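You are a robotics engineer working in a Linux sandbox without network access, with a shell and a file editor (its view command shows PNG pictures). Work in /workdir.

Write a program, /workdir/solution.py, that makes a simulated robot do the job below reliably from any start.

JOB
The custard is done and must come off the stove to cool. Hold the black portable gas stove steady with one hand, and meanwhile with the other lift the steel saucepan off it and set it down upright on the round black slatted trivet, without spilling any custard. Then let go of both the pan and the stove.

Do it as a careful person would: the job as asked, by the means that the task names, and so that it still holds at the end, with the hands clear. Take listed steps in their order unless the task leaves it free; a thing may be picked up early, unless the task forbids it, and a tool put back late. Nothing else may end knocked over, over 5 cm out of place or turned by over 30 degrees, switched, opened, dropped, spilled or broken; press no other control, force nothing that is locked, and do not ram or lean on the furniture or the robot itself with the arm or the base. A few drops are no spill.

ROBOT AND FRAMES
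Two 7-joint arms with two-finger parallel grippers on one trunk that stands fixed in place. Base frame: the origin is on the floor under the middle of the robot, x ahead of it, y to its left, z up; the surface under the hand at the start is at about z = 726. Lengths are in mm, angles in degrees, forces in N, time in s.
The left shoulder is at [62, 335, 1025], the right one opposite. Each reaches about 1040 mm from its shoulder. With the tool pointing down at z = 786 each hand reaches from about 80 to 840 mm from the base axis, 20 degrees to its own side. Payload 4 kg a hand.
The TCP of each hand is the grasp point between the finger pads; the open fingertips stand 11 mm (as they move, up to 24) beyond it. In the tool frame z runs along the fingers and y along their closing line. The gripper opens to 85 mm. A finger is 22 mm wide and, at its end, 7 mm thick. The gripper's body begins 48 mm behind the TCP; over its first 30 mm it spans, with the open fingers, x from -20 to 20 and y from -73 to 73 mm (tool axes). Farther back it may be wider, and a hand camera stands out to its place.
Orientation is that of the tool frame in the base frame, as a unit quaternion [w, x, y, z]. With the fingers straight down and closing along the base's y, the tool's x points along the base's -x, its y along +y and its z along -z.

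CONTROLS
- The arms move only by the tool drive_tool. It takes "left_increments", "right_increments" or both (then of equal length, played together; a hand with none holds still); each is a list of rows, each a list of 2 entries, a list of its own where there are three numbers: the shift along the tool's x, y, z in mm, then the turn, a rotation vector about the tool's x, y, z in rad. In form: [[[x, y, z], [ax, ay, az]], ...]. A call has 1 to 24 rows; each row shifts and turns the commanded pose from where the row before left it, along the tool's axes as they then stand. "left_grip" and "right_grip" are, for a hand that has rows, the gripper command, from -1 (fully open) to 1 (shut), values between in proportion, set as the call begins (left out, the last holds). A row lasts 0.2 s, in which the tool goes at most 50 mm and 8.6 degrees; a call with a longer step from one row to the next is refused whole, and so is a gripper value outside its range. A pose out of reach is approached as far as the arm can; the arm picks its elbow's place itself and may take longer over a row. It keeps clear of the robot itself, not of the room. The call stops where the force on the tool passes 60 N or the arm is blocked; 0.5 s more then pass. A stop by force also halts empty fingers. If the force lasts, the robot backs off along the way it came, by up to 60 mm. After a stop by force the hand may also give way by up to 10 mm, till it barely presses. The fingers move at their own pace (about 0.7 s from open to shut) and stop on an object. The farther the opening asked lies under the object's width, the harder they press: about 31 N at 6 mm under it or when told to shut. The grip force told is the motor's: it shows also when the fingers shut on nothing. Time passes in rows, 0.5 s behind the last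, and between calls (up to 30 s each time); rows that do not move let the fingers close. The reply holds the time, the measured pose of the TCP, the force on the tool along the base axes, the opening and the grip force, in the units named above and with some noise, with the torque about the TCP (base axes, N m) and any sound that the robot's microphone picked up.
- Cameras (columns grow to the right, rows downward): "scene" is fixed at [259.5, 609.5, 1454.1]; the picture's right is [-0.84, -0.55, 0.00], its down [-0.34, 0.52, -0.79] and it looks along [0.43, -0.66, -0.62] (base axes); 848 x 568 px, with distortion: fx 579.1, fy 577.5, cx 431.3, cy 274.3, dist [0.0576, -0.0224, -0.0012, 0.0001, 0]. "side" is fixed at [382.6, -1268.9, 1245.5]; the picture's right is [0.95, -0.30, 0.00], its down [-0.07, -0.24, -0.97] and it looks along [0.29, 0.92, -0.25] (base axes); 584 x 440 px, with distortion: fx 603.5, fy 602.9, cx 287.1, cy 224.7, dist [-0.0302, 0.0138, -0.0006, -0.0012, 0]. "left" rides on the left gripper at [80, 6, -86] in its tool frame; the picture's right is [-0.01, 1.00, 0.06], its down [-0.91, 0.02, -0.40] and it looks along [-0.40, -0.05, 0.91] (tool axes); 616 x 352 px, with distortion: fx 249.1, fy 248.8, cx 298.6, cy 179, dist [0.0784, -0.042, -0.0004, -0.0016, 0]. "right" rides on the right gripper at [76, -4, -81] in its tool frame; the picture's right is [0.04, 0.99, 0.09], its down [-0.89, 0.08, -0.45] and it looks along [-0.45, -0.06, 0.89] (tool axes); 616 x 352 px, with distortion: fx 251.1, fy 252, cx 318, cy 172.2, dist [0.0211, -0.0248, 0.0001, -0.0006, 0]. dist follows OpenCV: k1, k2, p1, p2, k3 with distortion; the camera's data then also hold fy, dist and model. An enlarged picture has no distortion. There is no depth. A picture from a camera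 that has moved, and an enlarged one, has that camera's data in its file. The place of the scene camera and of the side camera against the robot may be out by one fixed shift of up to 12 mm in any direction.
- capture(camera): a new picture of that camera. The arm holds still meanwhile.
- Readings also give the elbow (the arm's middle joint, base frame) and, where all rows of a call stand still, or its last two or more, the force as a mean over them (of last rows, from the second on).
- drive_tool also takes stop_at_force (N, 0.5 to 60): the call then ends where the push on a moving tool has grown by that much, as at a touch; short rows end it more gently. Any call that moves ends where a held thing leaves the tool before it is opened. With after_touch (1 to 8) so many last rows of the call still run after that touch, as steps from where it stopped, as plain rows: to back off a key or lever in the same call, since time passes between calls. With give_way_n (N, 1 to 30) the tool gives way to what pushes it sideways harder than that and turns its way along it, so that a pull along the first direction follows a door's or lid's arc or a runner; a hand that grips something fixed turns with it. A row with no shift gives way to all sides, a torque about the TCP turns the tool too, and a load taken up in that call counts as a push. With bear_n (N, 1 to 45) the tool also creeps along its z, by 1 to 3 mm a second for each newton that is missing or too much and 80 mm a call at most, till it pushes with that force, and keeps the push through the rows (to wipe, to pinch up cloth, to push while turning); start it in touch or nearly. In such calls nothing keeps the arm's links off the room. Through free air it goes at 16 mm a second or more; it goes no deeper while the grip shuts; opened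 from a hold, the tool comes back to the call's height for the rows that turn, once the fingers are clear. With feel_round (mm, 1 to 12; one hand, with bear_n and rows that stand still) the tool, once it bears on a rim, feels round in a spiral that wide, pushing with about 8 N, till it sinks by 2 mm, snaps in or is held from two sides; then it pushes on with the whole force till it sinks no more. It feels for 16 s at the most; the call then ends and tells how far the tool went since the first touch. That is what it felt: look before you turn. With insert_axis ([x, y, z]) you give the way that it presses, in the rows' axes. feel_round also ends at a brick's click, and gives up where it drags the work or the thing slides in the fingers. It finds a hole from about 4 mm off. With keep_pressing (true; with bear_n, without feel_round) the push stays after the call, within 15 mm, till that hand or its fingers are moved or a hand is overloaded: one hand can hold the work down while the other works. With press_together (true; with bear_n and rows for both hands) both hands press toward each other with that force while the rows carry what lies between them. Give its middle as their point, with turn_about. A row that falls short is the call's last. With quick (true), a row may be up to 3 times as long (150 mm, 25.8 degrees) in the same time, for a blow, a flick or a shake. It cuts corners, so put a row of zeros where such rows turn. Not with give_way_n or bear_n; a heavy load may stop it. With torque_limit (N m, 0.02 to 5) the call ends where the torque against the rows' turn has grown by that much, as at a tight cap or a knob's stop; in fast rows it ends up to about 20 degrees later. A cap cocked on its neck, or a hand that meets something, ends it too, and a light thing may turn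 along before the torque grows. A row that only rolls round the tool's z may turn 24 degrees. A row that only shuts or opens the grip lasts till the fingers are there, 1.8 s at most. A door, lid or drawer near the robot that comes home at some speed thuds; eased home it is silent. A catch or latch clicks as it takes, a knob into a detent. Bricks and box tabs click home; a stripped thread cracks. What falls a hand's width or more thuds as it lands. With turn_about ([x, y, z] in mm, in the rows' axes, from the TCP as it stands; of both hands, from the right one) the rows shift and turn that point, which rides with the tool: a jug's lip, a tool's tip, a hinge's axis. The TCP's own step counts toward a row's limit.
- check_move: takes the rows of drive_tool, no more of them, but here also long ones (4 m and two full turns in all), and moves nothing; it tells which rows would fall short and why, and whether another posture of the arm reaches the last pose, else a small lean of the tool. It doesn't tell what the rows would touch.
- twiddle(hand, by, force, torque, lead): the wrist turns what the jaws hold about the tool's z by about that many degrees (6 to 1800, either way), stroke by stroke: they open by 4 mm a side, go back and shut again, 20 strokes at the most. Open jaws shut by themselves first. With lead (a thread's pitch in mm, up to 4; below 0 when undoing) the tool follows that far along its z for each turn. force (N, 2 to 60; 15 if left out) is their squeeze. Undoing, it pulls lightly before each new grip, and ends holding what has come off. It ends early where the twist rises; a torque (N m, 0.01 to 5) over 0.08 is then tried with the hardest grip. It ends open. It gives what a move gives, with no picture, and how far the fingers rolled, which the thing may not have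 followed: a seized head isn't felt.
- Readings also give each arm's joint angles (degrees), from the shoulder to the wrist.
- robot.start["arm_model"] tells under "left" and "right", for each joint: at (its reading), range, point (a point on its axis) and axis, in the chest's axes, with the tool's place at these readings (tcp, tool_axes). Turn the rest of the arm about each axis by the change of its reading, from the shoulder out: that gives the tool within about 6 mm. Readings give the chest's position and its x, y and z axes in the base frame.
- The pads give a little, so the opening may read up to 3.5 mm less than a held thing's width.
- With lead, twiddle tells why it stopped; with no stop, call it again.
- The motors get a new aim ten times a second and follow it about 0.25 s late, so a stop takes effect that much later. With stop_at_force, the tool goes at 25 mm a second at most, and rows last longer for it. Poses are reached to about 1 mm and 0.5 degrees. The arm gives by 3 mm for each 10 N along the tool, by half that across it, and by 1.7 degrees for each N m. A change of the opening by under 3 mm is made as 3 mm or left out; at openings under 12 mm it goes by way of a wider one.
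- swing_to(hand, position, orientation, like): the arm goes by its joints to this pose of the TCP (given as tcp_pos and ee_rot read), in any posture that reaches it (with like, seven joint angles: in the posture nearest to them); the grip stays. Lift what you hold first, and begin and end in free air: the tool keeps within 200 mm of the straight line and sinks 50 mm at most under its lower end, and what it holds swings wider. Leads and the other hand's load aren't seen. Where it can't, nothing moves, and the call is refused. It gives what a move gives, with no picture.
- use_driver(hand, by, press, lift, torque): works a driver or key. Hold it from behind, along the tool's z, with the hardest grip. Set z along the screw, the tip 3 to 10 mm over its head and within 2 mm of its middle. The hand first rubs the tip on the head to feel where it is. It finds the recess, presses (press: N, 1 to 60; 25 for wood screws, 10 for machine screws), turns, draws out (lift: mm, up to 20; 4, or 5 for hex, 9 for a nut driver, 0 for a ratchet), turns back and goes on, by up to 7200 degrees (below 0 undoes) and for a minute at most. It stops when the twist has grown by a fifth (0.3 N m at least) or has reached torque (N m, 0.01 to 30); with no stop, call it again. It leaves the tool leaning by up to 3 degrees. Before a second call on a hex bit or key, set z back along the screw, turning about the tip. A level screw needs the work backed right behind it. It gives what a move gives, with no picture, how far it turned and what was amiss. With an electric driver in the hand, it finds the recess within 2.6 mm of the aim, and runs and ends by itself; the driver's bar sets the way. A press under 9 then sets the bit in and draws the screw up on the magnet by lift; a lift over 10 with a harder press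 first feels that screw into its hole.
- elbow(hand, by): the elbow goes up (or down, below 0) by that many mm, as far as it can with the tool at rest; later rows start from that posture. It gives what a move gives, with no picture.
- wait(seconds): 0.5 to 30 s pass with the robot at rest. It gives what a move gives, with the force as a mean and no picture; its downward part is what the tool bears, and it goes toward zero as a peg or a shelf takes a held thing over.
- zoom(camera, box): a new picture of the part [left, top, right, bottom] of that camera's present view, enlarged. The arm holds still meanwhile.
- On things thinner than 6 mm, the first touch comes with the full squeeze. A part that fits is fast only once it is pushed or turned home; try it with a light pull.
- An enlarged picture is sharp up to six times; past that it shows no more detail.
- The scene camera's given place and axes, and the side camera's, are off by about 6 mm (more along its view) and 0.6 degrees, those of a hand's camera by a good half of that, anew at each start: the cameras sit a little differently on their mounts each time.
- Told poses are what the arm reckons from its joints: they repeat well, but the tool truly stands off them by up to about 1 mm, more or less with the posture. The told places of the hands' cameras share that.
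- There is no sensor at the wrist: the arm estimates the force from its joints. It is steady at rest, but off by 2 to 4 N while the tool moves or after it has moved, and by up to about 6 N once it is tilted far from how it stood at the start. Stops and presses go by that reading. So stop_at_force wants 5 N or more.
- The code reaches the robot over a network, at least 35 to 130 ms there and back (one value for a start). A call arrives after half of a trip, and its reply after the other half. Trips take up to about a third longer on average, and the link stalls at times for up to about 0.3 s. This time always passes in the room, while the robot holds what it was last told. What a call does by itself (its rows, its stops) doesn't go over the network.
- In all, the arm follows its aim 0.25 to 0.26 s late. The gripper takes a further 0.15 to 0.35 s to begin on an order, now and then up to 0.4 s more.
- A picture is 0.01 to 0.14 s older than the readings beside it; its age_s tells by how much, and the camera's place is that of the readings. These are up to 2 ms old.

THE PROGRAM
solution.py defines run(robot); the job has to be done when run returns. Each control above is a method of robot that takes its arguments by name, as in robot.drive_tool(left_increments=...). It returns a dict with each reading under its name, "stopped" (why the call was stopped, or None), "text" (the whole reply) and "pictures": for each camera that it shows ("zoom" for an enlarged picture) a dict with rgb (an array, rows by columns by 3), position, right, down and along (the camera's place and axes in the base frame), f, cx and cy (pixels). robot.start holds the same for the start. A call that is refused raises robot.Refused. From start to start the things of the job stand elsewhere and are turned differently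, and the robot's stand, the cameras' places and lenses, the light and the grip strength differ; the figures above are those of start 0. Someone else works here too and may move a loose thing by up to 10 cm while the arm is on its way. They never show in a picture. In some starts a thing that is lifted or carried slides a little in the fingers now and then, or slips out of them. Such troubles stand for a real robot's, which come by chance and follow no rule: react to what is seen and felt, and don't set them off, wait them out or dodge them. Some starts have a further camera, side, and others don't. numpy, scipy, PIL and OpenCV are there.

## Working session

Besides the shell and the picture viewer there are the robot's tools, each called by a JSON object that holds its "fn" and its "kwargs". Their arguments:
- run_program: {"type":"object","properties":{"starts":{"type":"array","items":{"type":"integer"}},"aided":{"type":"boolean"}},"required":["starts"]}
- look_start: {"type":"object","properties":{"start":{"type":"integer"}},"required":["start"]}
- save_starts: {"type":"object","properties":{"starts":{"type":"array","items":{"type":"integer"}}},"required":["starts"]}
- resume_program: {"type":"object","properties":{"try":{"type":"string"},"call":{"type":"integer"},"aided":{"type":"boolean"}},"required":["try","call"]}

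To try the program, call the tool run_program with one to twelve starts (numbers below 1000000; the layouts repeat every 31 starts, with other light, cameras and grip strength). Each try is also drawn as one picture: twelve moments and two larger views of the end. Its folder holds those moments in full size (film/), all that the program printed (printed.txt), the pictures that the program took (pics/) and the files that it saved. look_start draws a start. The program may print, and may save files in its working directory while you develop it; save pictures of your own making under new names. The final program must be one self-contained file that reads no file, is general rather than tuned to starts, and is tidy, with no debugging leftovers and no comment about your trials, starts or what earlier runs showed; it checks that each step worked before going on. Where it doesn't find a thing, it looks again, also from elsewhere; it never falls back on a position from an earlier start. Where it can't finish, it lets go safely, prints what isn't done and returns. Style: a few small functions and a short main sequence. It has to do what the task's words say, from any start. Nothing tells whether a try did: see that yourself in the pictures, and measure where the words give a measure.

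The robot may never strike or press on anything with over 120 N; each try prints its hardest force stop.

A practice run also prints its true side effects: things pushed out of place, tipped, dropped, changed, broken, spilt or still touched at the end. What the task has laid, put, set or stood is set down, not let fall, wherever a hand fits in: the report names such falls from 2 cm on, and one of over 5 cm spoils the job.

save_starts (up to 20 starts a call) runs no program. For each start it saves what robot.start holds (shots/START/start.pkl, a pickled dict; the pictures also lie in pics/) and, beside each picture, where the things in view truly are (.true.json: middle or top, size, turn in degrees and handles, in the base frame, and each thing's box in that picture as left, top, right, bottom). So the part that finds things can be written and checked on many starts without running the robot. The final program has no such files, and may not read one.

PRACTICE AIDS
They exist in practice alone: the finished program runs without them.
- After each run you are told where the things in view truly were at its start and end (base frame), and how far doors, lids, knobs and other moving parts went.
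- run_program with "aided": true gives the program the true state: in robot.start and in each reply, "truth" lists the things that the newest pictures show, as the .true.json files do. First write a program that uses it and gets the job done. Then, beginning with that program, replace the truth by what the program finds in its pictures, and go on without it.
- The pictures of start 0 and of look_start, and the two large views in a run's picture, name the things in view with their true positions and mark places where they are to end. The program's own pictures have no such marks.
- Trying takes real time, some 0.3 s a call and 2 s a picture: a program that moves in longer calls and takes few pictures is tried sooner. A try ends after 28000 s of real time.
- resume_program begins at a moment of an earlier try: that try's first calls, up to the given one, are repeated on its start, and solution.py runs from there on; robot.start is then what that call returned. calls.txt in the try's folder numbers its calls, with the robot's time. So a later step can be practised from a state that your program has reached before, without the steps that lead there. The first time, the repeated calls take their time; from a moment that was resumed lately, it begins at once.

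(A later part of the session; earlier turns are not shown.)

```bash
cd /workdir && wc -l main.py dbg.py && sed -n 1,400p main.py
```

```text
  768 main.py
   67 dbg.py
  835 total
"""Moves the saucepan from the gas stove to the trivet while the other hand holds the stove.

A pan pose is [x, y, z, yaw]: the middle of its rim and the direction of its handle.
Sizes of things are nominal; they are scaled by the measured size of the rim.
"""
import cv2
import numpy as np
from scipy import ndimage
from scipy.spatial.transform import Rotation

UP = np.array([0.0, 0.0, 1.0])
RISE = np.array([0.0, 0.0, 1.0, 0.0])

SHOULDER = {"left": np.array([60.0, 330.0, 1025.0]), "right": np.array([60.0, -330.0, 1025.0])}
JOINT_SIGNS = {"left": [-1, 1, 1, 1, 1, 1, 1], "right": [1, 1, -1, 1, -1, 1, -1]}
UPPER_ARM, FOREARM, HAND, FINGERTIP = 420.8, 314.4, 309.5, 22.5
HAND_BALLS = np.array([[0, 40, -10, 22], [0, -40, -10, 22], [0, 48, -62, 30], [0, -48, -62, 30], [-48, 0, -110, 34],
                       [75, 0, -110, 45], [0, 0, -120, 46], [0, 0, -180, 48], [0, 0, -245, 46]], float)
FINGER_OUTLINE = ((20, 23), (31, 23), (52, -55), (8, -55))

RIM, BEAD, PAN_HEIGHT, HANDLE_SLOPE = 83.0, 2.8, 89.0, 8.0
STOVE_HALF, STOVE_HEIGHT, STOVE_TO_RIM = np.array([174.5, 139.5, 0.0]), 87.0, 109.0
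STOVE_LEDGE = (38.0, -120.0, 0.0)  # bare casing in front of the burner, away from the controls
TRIVET, TRIVET_HEIGHT = 85.0, 17.0

OPEN_ROLL, HOLD_ROLL, OPEN_JAWS, HOLD_JAWS = 45.0, 58.0, 72.0, 45.0
NEAR_GRIP, FAR_GRIP, SKEW, STANDOFF, CARRY_HEIGHT = 146.0, 172.0, 22.0, 55.0, 185.0
ELBOW_IN, EASY_LOAD = -70.0, 31.0
LEAST_GAP = -15.0  # things come out larger than they are in the map of the room


class Failed(Exception):
    """A step did not work."""


def require(condition, trouble):
    if not condition:
        raise Failed(trouble)


# ---------------------------------------------------------------- geometry

def unit(v):
    return np.asarray(v, float) / np.linalg.norm(v)


def apart(a, b):
    return np.linalg.norm(a[:2] - b[:2])


def heading(azimuth, elevation=0.0):
    a, e = np.broadcast_arrays(np.radians(azimuth), np.radians(elevation))
    return np.stack([np.cos(a) * np.cos(e), np.sin(a) * np.cos(e), np.sin(e)], -1)


def azimuth_of(v):
    return np.degrees(np.arctan2(v[1], v[0]))


def turn(axis, degrees):
    return Rotation.from_rotvec(np.asarray(axis) * np.radians(degrees)).as_matrix()


def frame(z, x):
    """Tool axes with the fingers along z and the camera toward x."""
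    y = unit(np.cross(z, x))
    return np.column_stack([np.cross(y, z), y, z])


def placed(x, y, z, yaw, points):
    """Points of a thing's own frame, in the base frame."""
    c, s = np.cos(np.radians(yaw)), np.sin(np.radians(yaw))
    u, v, w = np.transpose(points)
    return np.stack(np.broadcast_arrays(x + c * u - s * v, y + s * u + c * v, z + w), -1)


def ring(x, y, z, radius, count=48):
    angles = np.linspace(0, 2 * np.pi, count, endpoint=False)
    return np.stack(np.broadcast_arrays(x + radius * np.cos(angles), y + radius * np.sin(angles), z), -1)


def to_polar(pan):
    """Distance and azimuth from the left shoulder, height, and yaw against that azimuth."""
    way = pan[:2] - SHOULDER["left"][:2]
    return np.array([np.linalg.norm(way), azimuth_of(way), pan[2], pan[3] - azimuth_of(way)])


def from_polar(distance, azimuth, height, yaw):
    return np.array([*(SHOULDER["left"] + distance * heading(azimuth))[:2], height, yaw + azimuth])


def between(a, b, share):
    """Pan pose part way from a to b, on an arc round the left shoulder."""
    return from_polar(*((1 - share) * to_polar(a) + share * to_polar(b)))


def handle_height(reach):
    """Height of the handle over the rim, at a distance from the pan's middle."""
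    return (reach - 150) * np.tan(np.radians(HANDLE_SLOPE))


def fork_pose(pan, reach, roll=HOLD_ROLL, back=0.0):
    """Tool pose across the handle, with one finger under it and the other over it, farther out."""
    fingers = heading(pan[3] - 90, -1)
    axes = frame(fingers, turn(fingers, 90 - roll) @ heading(pan[3], HANDLE_SLOPE + 90))
    return pan[:3] + reach * heading(pan[3]) + handle_height(reach) * UP + (5 - back) * fingers, axes


def posture(hand, pose, swivel=0.0, bend=1):
    """Elbow, wrist and joint angles for a tool pose; swivel 0 is elbow up, 90 elbow to the left."""
    position, axes = pose
    wrist = position - HAND * axes[:, 2]
    span = np.clip(np.linalg.norm(wrist - SHOULDER[hand]), 150, UPPER_ARM + FOREARM - 0.1)
    out = unit(wrist - SHOULDER[hand])
    along = (span ** 2 + UPPER_ARM ** 2 - FOREARM ** 2) / (2 * span)
    upper = along * out + np.sqrt(UPPER_ARM ** 2 - along ** 2) * turn(out, -swivel) @ frame(out, UP)[:, 0]
    joints, link = [], np.eye(3)
    for way, sign in ((upper, np.sign(upper[:2] @ out[:2])), (span * out - upper, 1), (axes[:, 2], bend)):
        local = link.T @ unit(way)
        joints += [azimuth_of(sign * local), sign * np.degrees(np.arccos(local[2]))]
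        link = link @ turn(UP, joints[-2]) @ turn([0, 1, 0], joints[-1])
    return SHOULDER[hand] + upper, wrist, np.array([*joints, azimuth_of(-link.T @ axes[:, 0])]) * JOINT_SIGNS[hand]


# ---------------------------------------------------------------- pictures

def ramp(values, low, high):
    return np.clip((values - low) / (high - low), 0, 1)


class View:
    """A picture with maps of its brightness, of the bare red-brown table and of black things."""

    def __init__(self, picture):
        self.picture = picture
        rgb = picture["rgb"].astype(np.float32)
        red, green, blue = np.moveaxis(cv2.GaussianBlur(rgb, (0, 0), 1.0), -1, 0)
        redness = (red - green) / (red + green + 6)
        wood = redness > np.percentile(redness, [5, 99]) @ [0.45, 0.55]
        wood_red, cast = np.median(red[wood]), np.median(redness[~wood])
        reddish = ramp((redness - cast) / (np.median(redness[wood]) - cast), 0.17, 0.5)
        yellowness = (green - blue) / (abs(red - blue) + 6)
        self.maps = {"light": np.log(cv2.GaussianBlur(rgb.mean(2), (0, 0), 0.7) + 0.3 * wood_red),
                     "table": reddish * ramp(red / wood_red, 2.2, 1.8) * ramp(yellowness, 0.55, 0.4),
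                     "black": (1 - reddish) * ramp(green / wood_red, 1.5, 1.1)}
        self.maps["wide table"] = ndimage.grey_opening(self.maps["table"], 9)  # without the red bits of packets

    def pixels(self, points):
        p = self.picture
        local = (points - np.array(p["position"])) @ np.array([p["right"], p["down"], p["along"]]).T
        x, y = np.moveaxis(local[..., :2] / np.maximum(local[..., 2:], 1e-3), -1, 0)
        k1, k2, p1, p2, k3 = p.get("dist", np.zeros(5))
        r2 = np.minimum(x * x + y * y, (p["cx"] ** 2 + p["cy"] ** 2) / p["f"] ** 2)
        gain = 1 + r2 * (k1 + r2 * (k2 + r2 * k3)) + np.clip(2 * (p1 * y + p2 * x), -0.1, 0.1)
        return p["cx"] + p["f"] * (x * gain + p2 * r2), p["cy"] + p.get("fy", p["f"]) * (y * gain + p1 * r2)

    def sample(self, name, points):
        """A map's values where the points show; nan outside the picture."""
        return ndimage.map_coordinates(self.maps[name], self.pixels(points)[::-1], order=1, cval=np.nan)

    def hide(self, points):
        """Leaves out the part of the picture that a convex thing with these corners covers."""
        outline = cv2.convexHull(np.clip(np.stack(self.pixels(points), -1), -1e4, 1e4).astype(np.int32))
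        for values in self.maps.values():
            values[cv2.fillConvexPoly(np.zeros(values.shape, np.uint8), outline, 1) > 0] = np.nan


def contrast(views, name, inside, outside, cap=1.0):
    """Mean step of a map from the outside points to the inside points."""
    steps = [np.clip(view.sample(name, inside) - view.sample(name, outside), -cap, cap) for view in views]
    return np.nan_to_num(steps).mean((0, -1))


def search(score, guess, span, step):
    """The best-scoring parameters within span of the guess, on ever finer grids, and their score."""
    best, step = np.array(guess, float), np.array(step, float)
    counts = np.round(np.array(span) / step)
    for _ in range(8):
        grid = best + step * np.stack(np.meshgrid(*[np.arange(-n, n + 1) for n in counts]), -1).reshape(-1, len(best))
        scores = np.concatenate([score(*part.T[..., None]) for part in np.array_split(grid, 1 + len(grid) // 3000)])
        best, counts, step = grid[scores.argmax()], np.minimum(counts, 2), step * 0.55
    return best, scores.max()


def spot_pan(view, guess, span):
    """Rough middle of the rim: a bright disc with the black stove under it."""
    def score(x, y, z):
        stove = np.nan_to_num(view.sample("black", ring(x, y, z - STOVE_TO_RIM, 125, 16))).mean(-1)
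        return (stove + 0.2) * contrast([view], "light", ring(x, y, z, RIM - 7, 24), ring(x, y, z, RIM + 7, 24), 0.6)
    return search(score, guess, span, [8, 8, 20])[0]


def fit_rim(views, guess, span):
    """Middle and radius of the pan's rim."""
    def score(x, y, z, r):
        return np.mean([contrast(views, "light", ring(x, y, z, r - d), ring(x, y, z, r + d), 0.8) for d in (1.2, 4)], 0)
    return search(score, guess, span, [3, 3, 5, 1.5])


def on_stove(view, rim, top):
    """Slides a rim that was fitted at nominal size along the line of sight till its pan stands on the stove."""
    camera = np.array(view.picture["position"])
    return camera + (rim[:3] - camera) * (camera[2] - top) / (camera[2] - rim[2] + STOVE_TO_RIM)


def fit_handle(views, middle):
    """Direction of the handle: two bright wires that run out from the rim."""
    def wires(yaw, offsets):
        points = [(r, side * d, handle_height(r)) for r in range(95, 210, 6) for side in (-1, 1) for d in offsets]
        return placed(*middle, yaw, points)
    best, quality = search(lambda yaw: contrast(views, "light", wires(yaw, (12.3, 12.3)), wires(yaw, (6, 18.6)), 0.4),
                           [90], [180], [0.5])
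    return best[0], quality


def fit_slip(view, pose, reach, radius):
    """How far the middle of the held pan lies from where it was taken, along the pan's own axes."""
    grip, grip_axes = fork_pose(np.zeros(4), reach)

    def score(x, y, droop):
        points = ring(x, y, 0, radius - 4, 120)
        points[..., 2] = droop * (1 - points[..., 0] / reach) - 2
        points = pose[0] + (points - grip) @ grip_axes @ pose[1].T
        across = np.cross(np.roll(points, 1, -2) - points, points - view.picture["position"])
        across /= np.linalg.norm(across, axis=-1, keepdims=True)
        light = [view.sample("light", points + BEAD * d * across) for d in (-1.4, -0.6, 0.6, 1.4)]
        return np.nan_to_num(np.minimum(abs(np.diff(light, axis=0)[::2]), 0.3)).mean((0, -1))
    return search(score, [0, 0, 0], [28, 40, 14], [4, 4, 2])


def fit_stove(view, rim):
    """Middle and turn of the stove's top, from its outline against the table."""
    square = np.array([p for s in (-1, 1) for a in np.linspace(-0.9, 0.9, 12) for p in ((a, s, 0), (s, a, 0))])

    def score(band):
        return lambda *pose: contrast([view], "table", *(placed(*pose, square * (STOVE_HALF + d)) for d in (band, -band)))
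    rough, _ = search(score(12), [*(rim - STOVE_TO_RIM * UP), -90], [100, 100, 0, 80], [10, 10, 1, 5])
    return search(score(4), rough, [9, 9, 24, 3], [3, 3, 6, 1])


def fit_trivet(views, guess, span, radius):
    """Middle of the trivet's top: a black ring with bare table round it."""
    def score(x, y):
        return np.mean([np.nan_to_num(view.sample("black", ring(x, y, guess[2], radius - 4)) *
                                      view.sample("table", ring(x, y, guess[2], radius + d))).mean(-1)
                        for view in views for d in (3, 9)], 0)
    best, quality = search(score, guess[:2], [span, span], [5, 5])
    return np.array([*best, guess[2]]), quality


class Room:
    """What stands on the table. Space is free where some picture shows bare table behind it."""
    CELL = 10

    def __init__(self, views, table, stove, trivet):
        self.corner = np.array([100.0, -400.0, table])
        cells = np.stack(np.indices((105, 135, 26)), -1)
        points = self.corner + self.CELL * cells
        shown = np.array([view.sample("wide table", points) for view in views])
        free = np.any(shown > 0.6, 0)
        bare = ndimage.binary_opening(free[..., 0], iterations=2).astype(np.uint8)
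        covering = 0  # in how many pictures something hides the bare table behind a cell
        for view, share in zip(views, shown):
            eye = (view.picture["position"] - self.corner) / self.CELL
            behind = np.moveaxis(eye + (cells - eye) * eye[2] / (eye[2] - cells[..., 2:]), -1, 0)[:2]
            covering += ndimage.map_coordinates(bare, behind, order=0) * (share < 0.4)
        top = ndimage.binary_erosion(cv2.fillConvexPoly(bare, cv2.convexHull(cv2.findNonZero(bare)), 1), iterations=2)
        top &= np.any(abs((points[:, :, 0] - stove[:3]) @ turn(UP, stove[3]))[..., :2] > STOVE_HALF[:2] + 25, -1)
        top &= np.linalg.norm(points[:, :, 0] - trivet, axis=-1) > TRIVET + 15
        footprints = ndimage.binary_opening(top & ~free[..., :6].all(2), np.ones((3, 3)))
        solid = footprints[..., None] & ~free & ((np.cumsum(free, 2) <= 2) | (covering >= 3))
        heights = ndimage.grey_opening(np.max(solid * (cells[..., 2] + 1), 2), 2)
        self.distance = self.CELL * ndimage.distance_transform_edt(np.arange(40) >= heights[..., None])

    def gap(self, centres, radii):
        """Least distance from these balls to anything."""
        cells = (centres - self.corner) / self.CELL
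        return np.min(ndimage.map_coordinates(self.distance, cells.T, order=1, mode="nearest") - radii)

    def arm_gap(self, pose, swivel):
        """Least distance from the left hand and forearm to anything; -inf where the joints can't give the pose."""
        if joint_margin(pose, swivel) < 0:
            return -np.inf
        elbow, wrist, _ = posture("left", pose, swivel)
        return min(self.gap(pose[0] + HAND_BALLS[:, :3] @ pose[1].T, HAND_BALLS[:, 3]),
                   self.gap(np.linspace(wrist, elbow, 6), 52))


# ---------------------------------------------------------------- arms

class Arm:
    """One arm, with its last readings and the pose that it was last told."""

    def __init__(self, robot, hand):
        self.robot, self.hand, self.reply = robot, hand, robot.start
        self.aim, self.idle_force = self.pose(), 0.0
        self.missed = None  # where this hand's camera last looked for the pan in vain

    def read(self, name):
        return np.array(self.reply[f"{self.hand}_{name}"], float)

    def pose(self):
        return self.read("tcp_pos"), Rotation.from_quat(np.roll(self.read("ee_rot"), -1)).as_matrix()

    def upward_force(self):
        self.reply = self.robot.wait(seconds=0.5)
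        return self.read("mean force")[2]

    def rows(self, poses):
        return {f"{self.hand}_increments": [
            [(axes.T @ (p - position)).tolist(), Rotation.from_matrix(axes.T @ a).as_rotvec().tolist()]
            for (position, axes), (p, a) in zip([self.aim] + poses, poses)]}

    def can_follow(self, poses):
        return not any("fall short" in key for key in self.robot.check_move(**self.rows(poses)))

    def follow(self, poses, **options):
        """Drives through the poses, one row each; False where the move was stopped or fell short."""
        for first in range(0, len(poses), 24):
            part = poses[first:first + 24]
            self.reply = self.robot.drive_tool(**self.rows(part), **options)
            if self.reply["stopped"] or any("out of reach" in key for key in self.reply):
                self.aim = self.pose()
                return False
            self.aim = part[-1]
        return True

    def move(self, position, axes=None, step=30.0, **options):
        start, start_axes = self.aim
        twist = Rotation.from_matrix(start_axes.T @ (start_axes if axes is None else axes)).as_rotvec()
        count = 1 + int(max(np.linalg.norm(position - start) / step, np.degrees(np.linalg.norm(twist)) / 4))
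        return self.follow([(start + t * (position - start), start_axes @ Rotation.from_rotvec(t * twist).as_matrix())
                            for t in np.linspace(0, 1, count + 1)[1:]], **options)

    def shift(self, by, **options):
        return self.move(self.aim[0] + by, **options)

    def jaws(self, opening):
        self.follow([self.aim] * 3, **{f"{self.hand}_grip": 1 - 2 * opening / 85})

    def swing(self, pose, swivel=0.0, bend=1, detour=True):
        """Goes to a pose by the joints; if that is refused, by way of a pose high in front of the shoulder."""
        try:
            self.reply = self.robot.swing_to(
                hand=self.hand, position=pose[0].tolist(), like=posture(self.hand, pose, swivel, bend)[2].tolist(),
                orientation=np.roll(Rotation.from_matrix(pose[1]).as_quat(), 1).tolist())
        except self.robot.Refused:
            require(detour, f"the {self.hand} arm finds no way to its next pose")
            self.swing((SHOULDER[self.hand] + [560, 0, 180], frame(heading(0, -35), UP)), detour=False)
            self.swing(pose, swivel, bend, detour=False)
        self.aim = self.pose() if self.reply["stopped"] else pose
        require(not self.reply["stopped"], f"the {self.hand} arm was stopped on its way")

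    def view(self, camera=None):
        return View(self.robot.capture(camera=camera or self.hand)["pictures"][camera or self.hand])

    def look_from(self, camera, azimuth=0.0, pitch=61.0):
        axes = frame(heading(azimuth, -pitch), UP)
        self.swing((camera - axes @ [80, 0, -85], axes))
        return self.view()

    def close_up(self, view, middle, radius):
        columns, rows = view.pixels(ring(*middle, radius))
        height, width = view.picture["rgb"].shape[:2]
        box = np.clip([columns.min(), rows.min(), columns.max(), rows.max()], [0, 0, 30, 30],
                      [width - 30, height - 30, width, height])
        return View(self.robot.zoom(camera=self.hand, box=box.astype(int).tolist())["pictures"]["zoom"])


class PanHand(Arm):
    """The left arm, which takes the handle between its fingers as in a fork."""
    reach = None  # how far from the pan's middle the fingers are round the handle, while they are
    rest = None  # while the pan is in the air, the pose in which it can be set down

    def pan(self):
        yaw = azimuth_of(self.aim[1][:, 2]) + 90
        return np.r_[self.aim[0] - fork_pose(np.array([0, 0, 0, yaw]), self.reach)[0], yaw]

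    def carry(self, goal, step=12.0):
        """Takes the pan to a pose, easing in and out so that the custard stays calm."""
        for _ in range(20):
            start = self.pan()
            rows = 3 + int(max(np.linalg.norm((goal - start)[:3]) / step, abs(goal - start)[3] / 2.5))
            legs = 1 + (rows - 1) // 24
            shares = np.sin(np.linspace(0, np.pi / 2, 1 + rows // legs)[1:]) ** 2 / legs
            if self.follow([fork_pose(between(start, goal, s), self.reach) for s in shares]):
                if legs == 1:
                    return
            else:
                require("held thing" in str(self.reply["stopped"]), "the arm was stopped while it moved the pan")
        raise Failed("the pan keeps slipping")

    def lower(self, depth):
        """Lowers the pan till something bears it, to at most depth under its rest; False if nothing does."""
        self.carry(self.rest + 28 * RISE)
        for _ in range(3):
            if self.move(fork_pose(self.rest - depth * RISE, self.reach)[0], step=1.7, stop_at_force=7):
                break
            if self.pan()[2] < self.rest[2] + 12:
                self.rest = None
```

```bash
cd /workdir && sed -n 400,800p main.py; cat dbg.py; cat ed.py; cat sl.sh
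```

```text
                self.rest = None
                return True
        return False

    def let_go(self):
        """Opens, backs off the handle and rises."""
        self.jaws(OPEN_JAWS)
        self.aim = self.pose()
        pan, reach, self.reach = self.pan(), self.reach, None
        self.move(*fork_pose(pan, reach, OPEN_ROLL))
        self.move(*fork_pose(pan, reach, OPEN_ROLL, STANDOFF), step=8)
        self.shift(270 * UP)


# ---------------------------------------------------------------- planning

def shoulder_load(pan, reach, swivel):
    """Torque in N m that arm and pan put on the joint that lifts the left arm."""
    pose = fork_pose(pan, reach)
    elbow, wrist, _ = posture("left", pose, swivel)
    levers = np.array([elbow, wrist, pose[0], pan[:3]])[:, :2] - SHOULDER["left"][:2]
    return 9.81e-3 * np.array([1.98, 1.96, 1.08, 1.33]) @ levers @ unit(levers[0])


def joint_margin(pose, swivel):
    """Degrees that the left elbow and wrist have to spare."""
    joints = posture("left", pose, swivel)[2]
    return min(145 - joints[3], joints[3] - 22, 117 - joints[5])


def lifting_pose(pan, reach):
    """Where to turn and draw the pan on the stove so that the shoulder can lift it."""
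    distance, azimuth, height, yaw = to_polar(pan)
    best_yaw = max(yaw, 136)
    for new_yaw, draw in [(y, 0) for y in np.arange(yaw, best_yaw, 3)] + [(best_yaw, d) for d in (0, 10, 20, 30)]:
        option = from_polar(distance - draw, azimuth, height + 2, new_yaw)
        if shoulder_load(option, reach, ELBOW_IN) < EASY_LOAD:
            break
    return option


def hook_pose(pan, by):
    """Tool pose with the fingertips at the height of the handle, so many degrees round from it."""
    position = pan[:3] + 175 * heading(pan[3] + by)
    return position, frame(heading(azimuth_of(position - SHOULDER["left"]), -50), UP)


def askew(pan, by):
    """The pan pose to aim the fork at, for it to cross the handle at a slant once that is turned so far."""
    yaw = pan[3] + by
    return np.r_[pan[:3] + FAR_GRIP * (heading(yaw) - heading(yaw + SKEW)), yaw + SKEW]


def fork_gap(room, start, end, reach):
    """Room for forking the handle and turning the pan."""
    poses = [fork_pose(between(start, end, s), reach) for s in np.linspace(0, 1, 10)]
    return min(room.arm_gap(pose, ELBOW_IN) for pose in poses + [fork_pose(start, reach, OPEN_ROLL, STANDOFF)])


def plan_grip(scene, pan):
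    """Where to take the handle, and how far and by what means to turn it first for the hand to get at it."""
    room, turns, options = scene.room, [(0, None, np.inf)], []
    for by in range(20, 101, 10):
        turns += [(by, hook_handle, min(room.arm_gap(hook_pose(pan, a), 0) for a in range(-18, by, 10))),
                  (by, nudge_handle, fork_gap(room, askew(pan, 0), askew(pan, by), FAR_GRIP) - 10)]
    for by, means, turning_gap in turns:
        for reach in np.array([NEAR_GRIP, FAR_GRIP]) * scene.size:
            start = pan + [0, 0, 0, by]
            end = lifting_pose(start, reach)
            gap = min(turning_gap, fork_gap(room, start, end, reach))
            strain = max(0, shoulder_load(end, reach, ELBOW_IN) - EASY_LOAD - 1)
            if gap > LEAST_GAP:
                options.append((6 * strain - min(gap, 35) + 20 * (by > 0) + 0.15 * by, reach, by, means))
    require(options, "there is no free way to the pan's handle")
    return min(options, key=lambda option: option[0])[1:]


def lookout(goal):
    """Pan pose short of the goal from which the hand's camera sees the trivet."""
    return goal + np.r_[140 * UP - 110 * heading(goal[3] - 90), 0]


def resting_poses(scene, reach):
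    """Poses of the pan on the trivet that the arm can serve, the best first."""
    options = []
    distance, azimuth, _, _ = to_polar(np.r_[scene.trivet, 0])
    for yaw in range(6, 230, 8):
        goal = from_polar(distance, azimuth, scene.table + (TRIVET_HEIGHT + PAN_HEIGHT) * scene.size, yaw)
        poses = [fork_pose(goal, reach), fork_pose(goal, reach, OPEN_ROLL, STANDOFF), fork_pose(lookout(goal), reach)]
        margin = min(joint_margin(pose, 0) for pose in poses)
        gap = min(scene.room.gap(ring(*(lookout(goal)[:3] - 60 * UP), 55), 35),
                  *(scene.room.arm_gap(pose, 0) for pose in poses))
        strain = max(0, shoulder_load(goal, reach, 0) - EASY_LOAD + 1)
        if gap > LEAST_GAP and strain < 4:
            options.append((15 * strain - 2 * min(gap, 50) - 2 * min(margin, 12) + 0.1 * abs(yaw - 80), yaw, goal))
    return [goal for _, _, goal in sorted(options)]


def plan_way(left, scene):
    """A resting pose on the trivet and the high way there."""
    here = left.pan()
    for goal in resting_poses(scene, left.reach):
        distance, azimuth, _, yaw = to_polar(lookout(goal))
        wide = [from_polar(665, azimuth, here[2], yaw)] if yaw > 120 and distance < 665 else []
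        way = wide + [from_polar(distance, azimuth, here[2], yaw), lookout(goal)]
        pans = [between(a, b, s) for a, b in zip([here] + way, way + [goal]) for s in np.linspace(0.2, 1, 5)]
        if left.can_follow([fork_pose(pan, left.reach) for pan in pans] + [fork_pose(goal, left.reach, back=STANDOFF)]):
            return goal, way
    raise Failed("there is no free way to the trivet")


# ---------------------------------------------------------------- steps

class Scene:
    """What has been found out so far."""

    def __init__(self, rim, stove, views):
        self.rim, self.stove, self.views = rim, stove, views
        self.top = rim[2] - STOVE_TO_RIM
        self.trivet = self.room = None
        self.errors = {}  # by how much each camera misplaces things

    @property
    def size(self):
        return (self.rim[2] - self.top) / STOVE_TO_RIM

    @property
    def table(self):
        return self.top - STOVE_HEIGHT * self.size


def find_stove(right):
    for camera in ([610, -240, 1300], [560, -120, 1340], [700, -380, 1320]):
        overview = right.look_from(camera, pitch=52)
        middle = spot_pan(overview, [780, -150, 915], [250, 350, 40])
        above = right.look_from(middle + [-70, -70, 335])
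        rim, rim_quality = fit_rim([right.close_up(above, middle, 130)], [*middle, RIM], [24, 24, 45, 0])
        stove, stove_quality = fit_stove(above, rim[:3])
        if rim_quality > 0.35 and stove_quality > 0.35:
            return Scene(rim[:3], stove, [overview, above])
    raise Failed("the stove with the pan was not found")


def pan_still_there(arm, scene, height_doubt=0):
    """A last, slanting look at the pan. It is not heeded again once a fresh look from above has belied it."""
    if arm.missed is not None and apart(arm.missed, scene.rim) < 8:
        return True
    rim, quality = fit_rim([arm.view()], [*scene.rim, RIM * scene.size], [110, 110, height_doubt, 0])
    arm.missed = scene.rim if quality > 0.12 and apart(rim, scene.rim) > 18 + height_doubt else None
    return arm.missed is None


def touch_stove(right, scene):
    """Sets the shut right hand on the stove's casing; False, with the hand withdrawn, where it did not meet it."""
    ledge = placed(*scene.stove[:2], scene.top, scene.stove[3], STOVE_LEDGE)
    above = ledge + [-90, 0, 260]
    right.jaws(0)
    right.swing((above, frame(heading(azimuth_of(ledge - SHOULDER["right"]) + 60, -70), -UP)), swivel=-25)
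    if right.move(ledge + [-30, 0, 180]) and pan_still_there(right, scene, height_doubt=15):
        if right.move(ledge + 62 * UP, stop_at_force=12):
            right.idle_force = right.upward_force()
            if not right.move(ledge - 12 * UP, step=3.2, stop_at_force=7):
                return True
    right.move(above)
    right.jaws(85)
    return False


def hold_stove(right):
    """Presses the right hand on the stove; the height of the touch gives the scene its scale."""
    for _ in range(3):
        scene = find_stove(right)
        if touch_stove(right, scene):
            keep_stove_held(right, press=True)
            scene.top = right.pose()[0][2] - FINGERTIP
            scene.rim = on_stove(scene.views[-1], scene.rim, scene.top)
            return scene
    raise Failed("the right hand did not meet the top of the stove")


def keep_stove_held(right, press=False):
    if press or right.upward_force() < right.idle_force + 5:
        right.follow([right.aim] * 6, bear_n=13, keep_pressing=True)
        require(right.upward_force() > right.idle_force + 5, "the right hand does not bear on the stove")


def watch_trivet(left, scene, span):
    """Where each fixed camera that has a clear view of the trivet sees it."""
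    fits = {camera: fit_trivet([left.view(camera)], scene.trivet, span, TRIVET * scene.size)
            for camera in ("scene", "side") if camera in left.robot.start["pictures"]}
    return {camera: middle - scene.errors.get(camera, 0) for camera, (middle, quality) in fits.items() if quality > 0.38}


def find_trivet(left, scene):
    """Looks over the left of the table for the trivet and for what stands in the way."""
    radius, views = TRIVET * scene.size, []
    middle = np.array([560, 280, scene.table + TRIVET_HEIGHT * scene.size])
    for cameras in ([[400, 480, 1300], [400, 130, 1300], [780, 450, 1300]], [[580, 100, 1250], [580, 620, 1250]]):
        views += [left.look_from(camera) for camera in cameras]
        rough, _ = fit_trivet(views, middle, 380, radius)
        views.append(left.look_from(np.maximum(rough + [-60, 60, 500], [400, -50, 0])))
        scene.trivet, quality = fit_trivet([left.close_up(views[-1], rough, 170)], rough, 25, radius)
        if quality > 0.4:
            scene.views += views
            scene.errors = {camera: seen - scene.trivet for camera, seen in watch_trivet(left, scene, 30).items()}
            return
    raise Failed("the trivet was not found")


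def find_pan(left, scene):
    """Pose of the pan on the stove, seen from above its handle."""
    for offset in ([-70, 170, 335], [-130, 240, 360]):
        view = left.look_from(scene.rim + offset, azimuth=-15, pitch=57)
        middle = spot_pan(view, scene.rim, [140, 140, 0])
        close = [left.close_up(view, middle + [0, 40, 0], 200)]
        rim, rim_quality = fit_rim(close, [*middle, RIM], [24, 24, 35, 0])
        yaw, handle_quality = fit_handle(close, rim[:3])
        if rim_quality > 0.35 and handle_quality > 0.13:
            rim = on_stove(view, rim, scene.top)
            unmoved = apart(rim, scene.rim) < 12  # then the truth lies between what the two hands saw
            scene.rim = rim - scene.errors.setdefault("left", unmoved * (rim - scene.rim) / 2)
            scene.room = Room(scene.views + [view], scene.table, scene.stove, scene.trivet)
            return np.r_[scene.rim, yaw]
    raise Failed("the pan was not found on the stove")


def hook_handle(left, scene, pan, by):
    """Draws the handle round toward the robot with the shut fingers, from above."""
    position, axes = hook_pose(pan, -18)
    left.jaws(0)
    left.swing((position + 60 * UP - 130 * axes[:, 2], axes))
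    if left.move(position + 50 * UP - 15 * axes[:, 2]) and pan_still_there(left, scene):
        if left.move(position, stop_at_force=9):
            left.follow([hook_pose(pan, a) for a in range(-16, by - 8, 2)], stop_at_force=20)
            left.shift(15 * heading(pan[3] + by - 90))
    left.shift(50 * UP)
    left.shift(-130 * left.aim[1][:, 2])


def nudge_handle(left, scene, pan, by):
    """Turns a handle that points far away with a slanting grip."""
    if grip_pan(left, scene, askew(pan, 0), FAR_GRIP):
        for part in range(10, by + 1, 10):
            left.carry(askew(pan, part), step=5)
        left.let_go()


def grip_pan(left, scene, pan, reach):
    """Forks the handle; False, with the hand withdrawn, where that did not work."""
    position, axes = fork_pose(pan, reach, OPEN_ROLL, STANDOFF)
    left.jaws(OPEN_JAWS)
    left.swing((position + 200 * UP, axes), ELBOW_IN, bend=-1)
    if not (left.move(position + 60 * UP, stop_at_force=14) and pan_still_there(left, scene)
            and left.move(position, stop_at_force=14)):
        left.move(position + 200 * UP, axes)
        return False
    left.reach, left.idle_force = reach, left.upward_force()
    if left.move(*fork_pose(pan, reach, OPEN_ROLL), stop_at_force=12) and left.move(*fork_pose(pan, reach)):
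        left.jaws(HOLD_JAWS)
        return True
    left.let_go()
    return False


def bears_pan(left):
    return left.upward_force() < left.idle_force - 6


def see_slip(left, scene):
    """How far the pan has slid in the fingers, leaving out what the camera can't tell from no slip."""
    slip, quality = fit_slip(left.view(), left.pose(), left.reach, RIM * scene.size)
    return (slip - np.clip(slip, -6, 6)) * [1, 1, 0] * (quality > 0.07)


def lift_pan(left, right, scene):
    """Lifts the pan a little and tries the grip; sets it back and takes it anew if it sits badly."""
    for allowed_slip in (16, 20, 24, 30, 40):
        pan = find_pan(left, scene)
        reach, first_turn, turn_handle = plan_grip(scene, pan)
        require(resting_poses(scene, reach), "there is no room for the hand at the trivet")
        if first_turn:
            turn_handle(left, scene, pan, first_turn)
        elif grip_pan(left, scene, pan, reach):
            keep_stove_held(right)
            left.carry(lifting_pose(pan, reach), step=5)
            left.rest = left.pan()
            left.carry(left.rest + 28 * RISE, step=3)
            if bears_pan(left) and np.linalg.norm(see_slip(left, scene)) < allowed_slip:
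                left.carry(left.rest + CARRY_HEIGHT * RISE)
                return
            left.lower(2)
            left.rest = None
            left.let_go()
    raise Failed("the pan could not be lifted")


def glimpse_trivet(left, scene):
    """Where the camera of the loaded hand sees the trivet past pan and fingers, if it does."""
    view, (position, axes) = left.view(), left.pose()
    for side in (-1, 1):
        view.hide(position + np.array([[x, side * y, z] for x in (-13, 13) for y, z in FINGER_OUTLINE]) @ axes.T)
    middle, quality = fit_trivet([view], scene.trivet, 25, TRIVET * scene.size)
    return {"left": middle} if quality > 0.2 else {}


def trivet_moved(scene, sightings):
    """Takes over the trivet's new place, where no camera sees it at the old one."""
    places = list(sightings.values())
    if not places or min(apart(place, scene.trivet) for place in places + [np.mean(places, 0)]) < 14:
        return False
    scene.trivet = np.mean(places, 0)
    return True


def set_pan_down(left, right, scene):
    _, azimuth, height, _ = to_polar(left.pan())
    left.carry(from_polar(665, azimuth + 5, height, 90))  # near enough to bear the pan with the elbow up
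    left.robot.elbow(hand="left", by=400)
    trivet_moved(scene, watch_trivet(left, scene, 130))
    for _ in range(4):
        left.rest, way = plan_way(left, scene)
        for pan in way:
            left.carry(pan)
        require(bears_pan(left), "the pan has slipped out of the hand")
        if not trivet_moved(scene, glimpse_trivet(left, scene) or watch_trivet(left, scene, 130)):
            left.rest[:3] = placed(*left.rest, -see_slip(left, scene))
            keep_stove_held(right)
            left.carry(left.rest + 140 * RISE)
            if left.lower(10):
                return
        left.carry(np.r_[left.pan()[:2], height, left.pan()[3]])
    raise Failed("the pan did not come to rest on the trivet")


def check_pan(left, scene):
    middle = scene.trivet + PAN_HEIGHT * scene.size * UP
    view = left.look_from(np.maximum(middle + [-40, 0, 420], [400, -50, 0]))
    rim, quality = fit_rim([left.close_up(view, middle, 170)], [*middle, RIM * scene.size], [80, 80, 0, 3])
    require(quality > 0.25 and apart(rim, middle) < 40, "the pan is not seen in the middle of the trivet")


def let_go(left, right):
    """Sets the pan down if it is still in the air, and takes both hands away."""
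    try:
        if left.rest is not None:
            left.carry(np.r_[left.rest[:2], left.pan()[2], left.rest[3]])
            left.lower(30)
    except (Failed, left.robot.Refused):
        left.shift(-400 * UP, stop_at_force=8)
    if left.reach is not None:
        left.let_go()
    right.aim = right.pose()
    right.shift(60 * UP)
    right.shift(np.array([-100, 0, 80]))


def run(robot):
    left, right = PanHand(robot, "left"), Arm(robot, "right")
    try:
        scene = hold_stove(right)
        find_trivet(left, scene)
        lift_pan(left, right, scene)
        set_pan_down(left, right, scene)
        left.let_go()
        check_pan(left, scene)
        print("The pan stands on the trivet.")
    except (Failed, robot.Refused) as trouble:
        print(f"Not done: the pan is not known to stand on the trivet, as {trouble}.")
    let_go(left, right)

# ---- practice-only tracing, appended to main.py
import pickle as _pk, traceback as _tb
np.set_printoptions(precision=2,suppress=True,linewidth=250)
_f=open('log.txt','w'); _pics=[]; _T={}; _T0={}; _S={}
EXTRA=()
def _log(*a): print(*a,file=_f,flush=True)
class _R:
    def __init__(s,r):
        s._r=r; s.start=r.start; s.Refused=r.Refused; s._t(r.start)
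    def _t(s,o):
        for t in o.get('truth',[]):
            old=_T.setdefault(t['name'],{})
            for key in ('centre','top'):
                if key in old and key in t and t['name'] in ('trivet','portable gas stove','saucepan') and not (t['name']=='saucepan' and _S.get('step') not in('find_stove','find_trivet','find_pan','grip_pan')) and apart(np.array(old[key]),np.array(t[key]))>4: _log('MOVED',t['name'],old[key],t[key],o['time'])
            old.update(t)
            for k,v in t.items(): _T0.setdefault(t['name'],{}).setdefault(k,v)
    def __getattr__(s,n):
        def call(**k):
            try: o=getattr(s._r,n)(**k)
            except s.Refused as e: _log('  REFUSED',n,e); raise
            s._t(o)
            if n in('capture','zoom'): _pics.append((_S.get('step'),list(o['pictures'].values())[0],{a:dict(b) for a,b in _T.items()},(_S['left'].aim,_S['left'].pose(),_S['left'].reach) if 'left' in _S else None))
            elif n=='check_move': _log('  check',o.get('left hand would fall short','ok')[:90])
            else:
                h=k.get('hand') or ('right' if 'right_increments' in k else 'left')
                _log('  .',n[:5],h[0],o['time'],np.round(o[h+'_tcp_pos'],1),'F',o[h+'_wrist_force'],'op',o[h+'_opening'],o[h+'_finger_force'],'q',np.round(o[h+'_joint angles']).astype(int),'RF',o['right_wrist_force'][2],'STOP '+o['stopped'][:75] if o['stopped'] else '','OOR' if any('reach' in x for x in o) and n!='elbow' else '')
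            return o
        return call
def _pan(T):
    P=T['saucepan']; c=np.array(P['centre'])-heading(P['yaw'])*(P['size'][0]-P['size'][1])/2; c[2]=P['handles'][0][2]-.7
    return np.r_[c,P['yaw']]
def _wrap(n):
    fn=globals()[n]
    def g(*a,**k):
        if not n.startswith(('fit','spot')): _S['step']=n; _log('>',n)
        for x in a:
            if isinstance(x,PanHand): _S['left']=x
        r=fn(*a,**k)
        if n in EXTRA:
            _S['step']=n+'+'
            for c in ('scene','side'):
                if c in a[0].robot.start['pictures']: a[0].robot.capture(camera=c)
        try:
            if n.startswith('fit') or n in('plan_grip','pan_still_there','bears_pan','touch_stove'): _log(' =',n,*([x.__name__ if callable(x) else x if x is None else np.round(x,2 if np.ndim(x)==0 else 0) for x in r] if isinstance(r,tuple) else [r]))
            if n=='find_stove': _S['scene']=r
            if n=='trivet_moved' and r: _log('TRIVET MOVED',a[1])
            if n=='plan_way': _log(' = goal',r[0],to_polar(r[0])[3],len(r[1]))
            if 'saucepan' in _T:
                if n=='hold_stove':
                    s=r; S=_T['portable gas stove']; kk=S['size'][0]/346.3
                    _log('ERR hold uv',((a[0].pose()[0]-S['centre'])@turn(UP,S['yaw']))[:2]/kk,'size %.3f'%(s.size/kk),'table %.1f'%(s.table-S['centre'][2]+S['size'][2]/2),'rim',s.rim-_pan(_T)[:3])
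                if n=='find_trivet': _log('ERR trivet',a[1].trivet[:2]-np.array(_T['trivet'].get('top',_T['trivet'].get('centre')))[:2])
                if n=='find_pan': _log('ERR pan',r-_pan(_T),'depth %.1f'%((fork_pose(r,160)[0]-fork_pose(_pan(_T),160)[0])@heading(r[3]-90)))
                if n=='fit_slip':
                    L=_S['left']; p=_pan(_T); q=L.pan(); _log('ERR slip true',(p-q)[:3]@turn(UP,q[3]),'yaw %.1f'%(p-q)[3],'tilt',_T['saucepan'].get('tilt'))
                if n=='check_pan': _log('ERR final',_pan(_T)[:2]-np.array(_T['trivet'].get('centre',_T['trivet'].get('top')))[:2],'tilt',_T['saucepan'].get('tilt'))
        except Exception: _log(_tb.format_exc())
        return r
    g.__name__=n; globals()[n]=g
for _n in 'find_stove hold_stove find_trivet find_pan plan_grip hook_handle nudge_handle see_slip pan_still_there grip_pan bears_pan glimpse_trivet watch_trivet trivet_moved touch_stove plan_way set_pan_down check_pan let_go fit_rim fit_handle fit_stove fit_trivet fit_slip'.split():
    if _n in globals(): _wrap(_n)
_run=run
def run(robot):
    try: _run(_R(robot))
    finally:
        s=_S.get('scene'); _pk.dump({'pics':_pics,'T0':_T0,'scene':{k:v for k,v in vars(s).items() if k not in('views','room')} if s else None},open('views.pkl','wb'))
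def edit(*pairs,path='/workdir/main.py'):
    s=open(path).read()
    for a,b in pairs:
        assert s.count(a)==1,(s.count(a),a)
        s=s.replace(a,b)
    open(path,'w').write(s)
    open('/workdir/solution.py','w').write(open('/workdir/main.py').read()+open('/workdir/dbg.py').read())
#!/bin/bash
for d in "$@"; do echo "## $d"; grep -v '^  \. \|^>' $d/log.txt | grep -v "check ok\|True\|= see_trivet" | sed -E 's/= fit_(rim|stove|trivet) \[[^]]*\]/\1/; s/= fit_handle [^ ]*/handle/; s/ERR //; s/\.([0-9])[0-9]( |\])/.\1\2/g' | tr '\n' ';' | sed 's/  */ /g; s/= //g; s/\[ /[/g'; echo; grep 'STOP\|OOR' $d/log.txt | grep -v "changed by as much" | sed 's/stopped in //; s/; the commanded.*//' | cut -c1-190; done
```

```bash
cd /workdir && ls runs | tail -12; cat runs/020_start35/log.txt | cut -c1-230 | sed -n '/> grip_pan/,$p'
```

```text
017_start38
017_start41
017_start42
018_start38
019_start38
020_start35
020_start41
020_start42
020_start43
020_start46
020_start47
020_start48
> grip_pan
  . drive l 79.7 [ 648.     6.5 1121.8] F [1.2, 1.7, 2.0] op 72.5 0.0 q [ 33  28   0  65  12  56 -22] RF 13.5  
  . swing l 84.8 [ 714.7  -19.4 1102.7] F [3.4, -0.2, 2.5] op 72.5 0.1 q [ 83  66  81 104  -3 -29  -9] RF 13.3  
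  . drive l 91.0 [714.9 -19.7 962. ] F [2.5, -0.3, 3.2] op 72.5 0.0 q [ 82  86  77 105 -18 -34 -14] RF 13.5  
> pan_still_there
 = fit_rim [ 734. -173.  902.   82.] 0.17
 = pan_still_there True
  . drive l 94.1 [714.6 -20.  901.8] F [3.6, 0.1, 4.2] op 72.5 0.0 q [ 82  94  75 103 -26 -34 -14] RF 13.3  
  . wait l 95.2 [714.6 -20.  902. ] F [3.6, 0.2, 4.1] op 72.5 0.1 q [ 82  94  75 103 -26 -34 -14] RF 13.1  
  . drive l 97.9 [769.1 -29.4 901.5] F [1.9, -0.2, 1.7] op 72.5 0.0 q [ 76  95  77  92 -27 -30 -12] RF 13.1  
  . drive l 99.3 [768.6 -28.7 901.9] F [3.4, 0.6, 1.2] op 72.5 0.0 q [ 75  92  74  93 -28 -32 -20] RF 13.1  
  . drive l 101.5 [769.2 -28.6 896.4] F [3.6, 0.2, -11.3] op 38.8 28.3 q [ 75  94  75  92 -29 -31 -18] RF 13.5  
  . wait l 102.5 [768.8 -28.  897.3] F [4.1, -0.7, -11.1] op 38.8 26.1 q [ 75  94  74  93 -29 -32 -18] RF 13.3  
  . drive l 104.6 [761.6 -27.8 899.6] F [3.6, 1.3, -11.4] op 38.8 28.1 q [ 77  94  76  92 -32 -26 -17] RF 13.7  
  . drive l 107.2 [761.5 -26.4 913.2] F [3.2, -1.8, -6.9] op 45.5 8.7 q [ 77  93  76  93 -30 -26 -15] RF 13.3 STOP stopped in row 7 (left hand): the held thing left the tool; the commanded p 
  . drive l 110.3 [762.4 -26.4 932. ] F [3.1, -0.6, -13.3] op 46.0 12.8 q [ 77  88  74  94 -30 -28 -18] RF 13.1  
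> bears_pan
  . wait l 111.4 [762.4 -26.4 932.1] F [3.0, -0.6, -13.3] op 46.0 13.2 q [ 77  88  74  94 -30 -28 -18] RF 13.2  
 = bears_pan True
> see_slip
 = fit_slip [-1.  9.  4.] 0.1
ERR slip true [ 4.36 -3.07  1.11] yaw 1.8 tilt 3
  . drive l 116.1 [ 762.5  -20.  1089.6] F [3.9, -0.1, -13.4] op 46.0 13.2 q [ 76  66  75  95 -13 -24 -13] RF 13.1  
> set_pan_down
  . drive l 120.5 [ 707.7  112.1 1085.2] F [2.1, 0.0, -9.1] op 46.5 13.5 q [ 51  55  69 119  22 -86 -19] RF 12.9  
  . elbow l 122.8 [ 707.8  111.1 1084.8] F [3.1, 0.0, -9.8] op 46.5 13.8 q [ 26  37  24 118  26 -71  13] RF 13.7  
> watch_trivet
 = fit_trivet [411. 406. 725.] 1.0
 = fit_trivet [414. 401. 725.] 0.44
> trivet_moved
> plan_way
  check ok
 = goal [419.42 396.94 812.94  72.55] 61.99999999999999 2
  . drive l 129.2 [ 591.9  425.  1074.1] F [3.9, 0.5, -10.5] op 46.5 14.2 q [ -14   38   39  128   63 -103   11] RF 12.8  
  . drive l 134.6 [ 362.   572.8 1068.7] F [5.0, -0.6, -10.7] op 46.5 14.5 q [ -77   35   16  128  105 -104   23] RF 12.8  
  . drive l 137.9 [361.5 567.3 932.3] F [3.1, -0.2, -10.2] op 46.5 14.4 q [ -79   59   13  127  104 -100   45] RF 12.8  
> bears_pan
  . wait l 139.0 [361.5 567.3 932.6] F [3.1, -0.2, -10.2] op 46.5 13.9 q [ -79   59   13  127  104 -100   45] RF 12.9  
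 = bears_pan True
> glimpse_trivet
 = fit_trivet [414. 399. 725.] 0.17
> watch_trivet
 = fit_trivet [411. 406. 725.] 1.0
 = fit_trivet [413. 401. 725.] 0.44
> trivet_moved
> see_slip
 = fit_slip [ 1. -5.  4.] 0.12
ERR slip true [  3.44  -1.14 -19.64] yaw 1.4 tilt 3
  . wait l 140.6 [361.4 567.3 932.5] F [3.2, -0.2, -10.2] op 46.5 14.4 q [ -79   59   13  127  104 -100   45] RF 12.9  
  . drive l 143.5 [466.7 534.5 933.4] F [2.0, 0.3, -10.7] op 46.5 14.4 q [-65  58   6 129  86 -95  45] RF 13.0  
  . drive l 146.4 [466.1 530.2 821.9] F [3.4, 0.8, -11.5] op 46.5 14.5 q [-66  76   5 122  86 -96  55] RF 12.8  
  . drive l 149.2 [466.  530.  807.4] F [3.2, -0.3, -8.1] op 46.5 14.7 q [-66  78   4 120  85 -95  55] RF 13.1 STOP stopped in row 11 (left hand): the force on the tool changed by as much as  
  . drive l 151.5 [466.2 530.3 807.2] F [3.0, 1.3, 2.9] op 72.0 0.1 q [-66  79   4 120  85 -95  56] RF 12.7  
  . drive l 152.9 [466.  529.6 807.1] F [3.5, -0.2, 3.0] op 72.0 0.1 q [-66  78   4 120  85 -95  71] RF 12.8  
  . drive l 154.8 [412.8 546.1 808.5] F [4.6, -0.1, 1.9] op 72.0 0.1 q [-71  78  10 120  93 -98  72] RF 12.7  
  . drive l 157.4 [ 413.2  546.6 1078.7] F [2.6, 0.1, 1.1] op 72.0 0.1 q [-68  32  15 131  96 -99  36] RF 12.8  
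> check_pan
  . swing l 166.0 [ 371.6  397.1 1120.3] F [2.3, 1.5, 1.2] op 72.0 0.1 q [-21 -19   1 115 -12  58  26] RF 12.7  
 = fit_rim [424. 395. 813.  83.] 0.52
ERR final [ 4.85 -4.48] tilt 0
> let_go
  . drive r 167.5 [ 626.6 -249.6  870.9] F [-0.8, 1.5, 0.1] op 0.0 68.0 q [ -23   46  -37   85   11   47 -122] RF 0.1  
  . drive r 169.0 [ 526.8 -250.5  950.5] F [1.8, 1.9, 0.8] op 0.0 68.8 q [ -33   30  -45   99    4   49 -121] RF 0.8  
```

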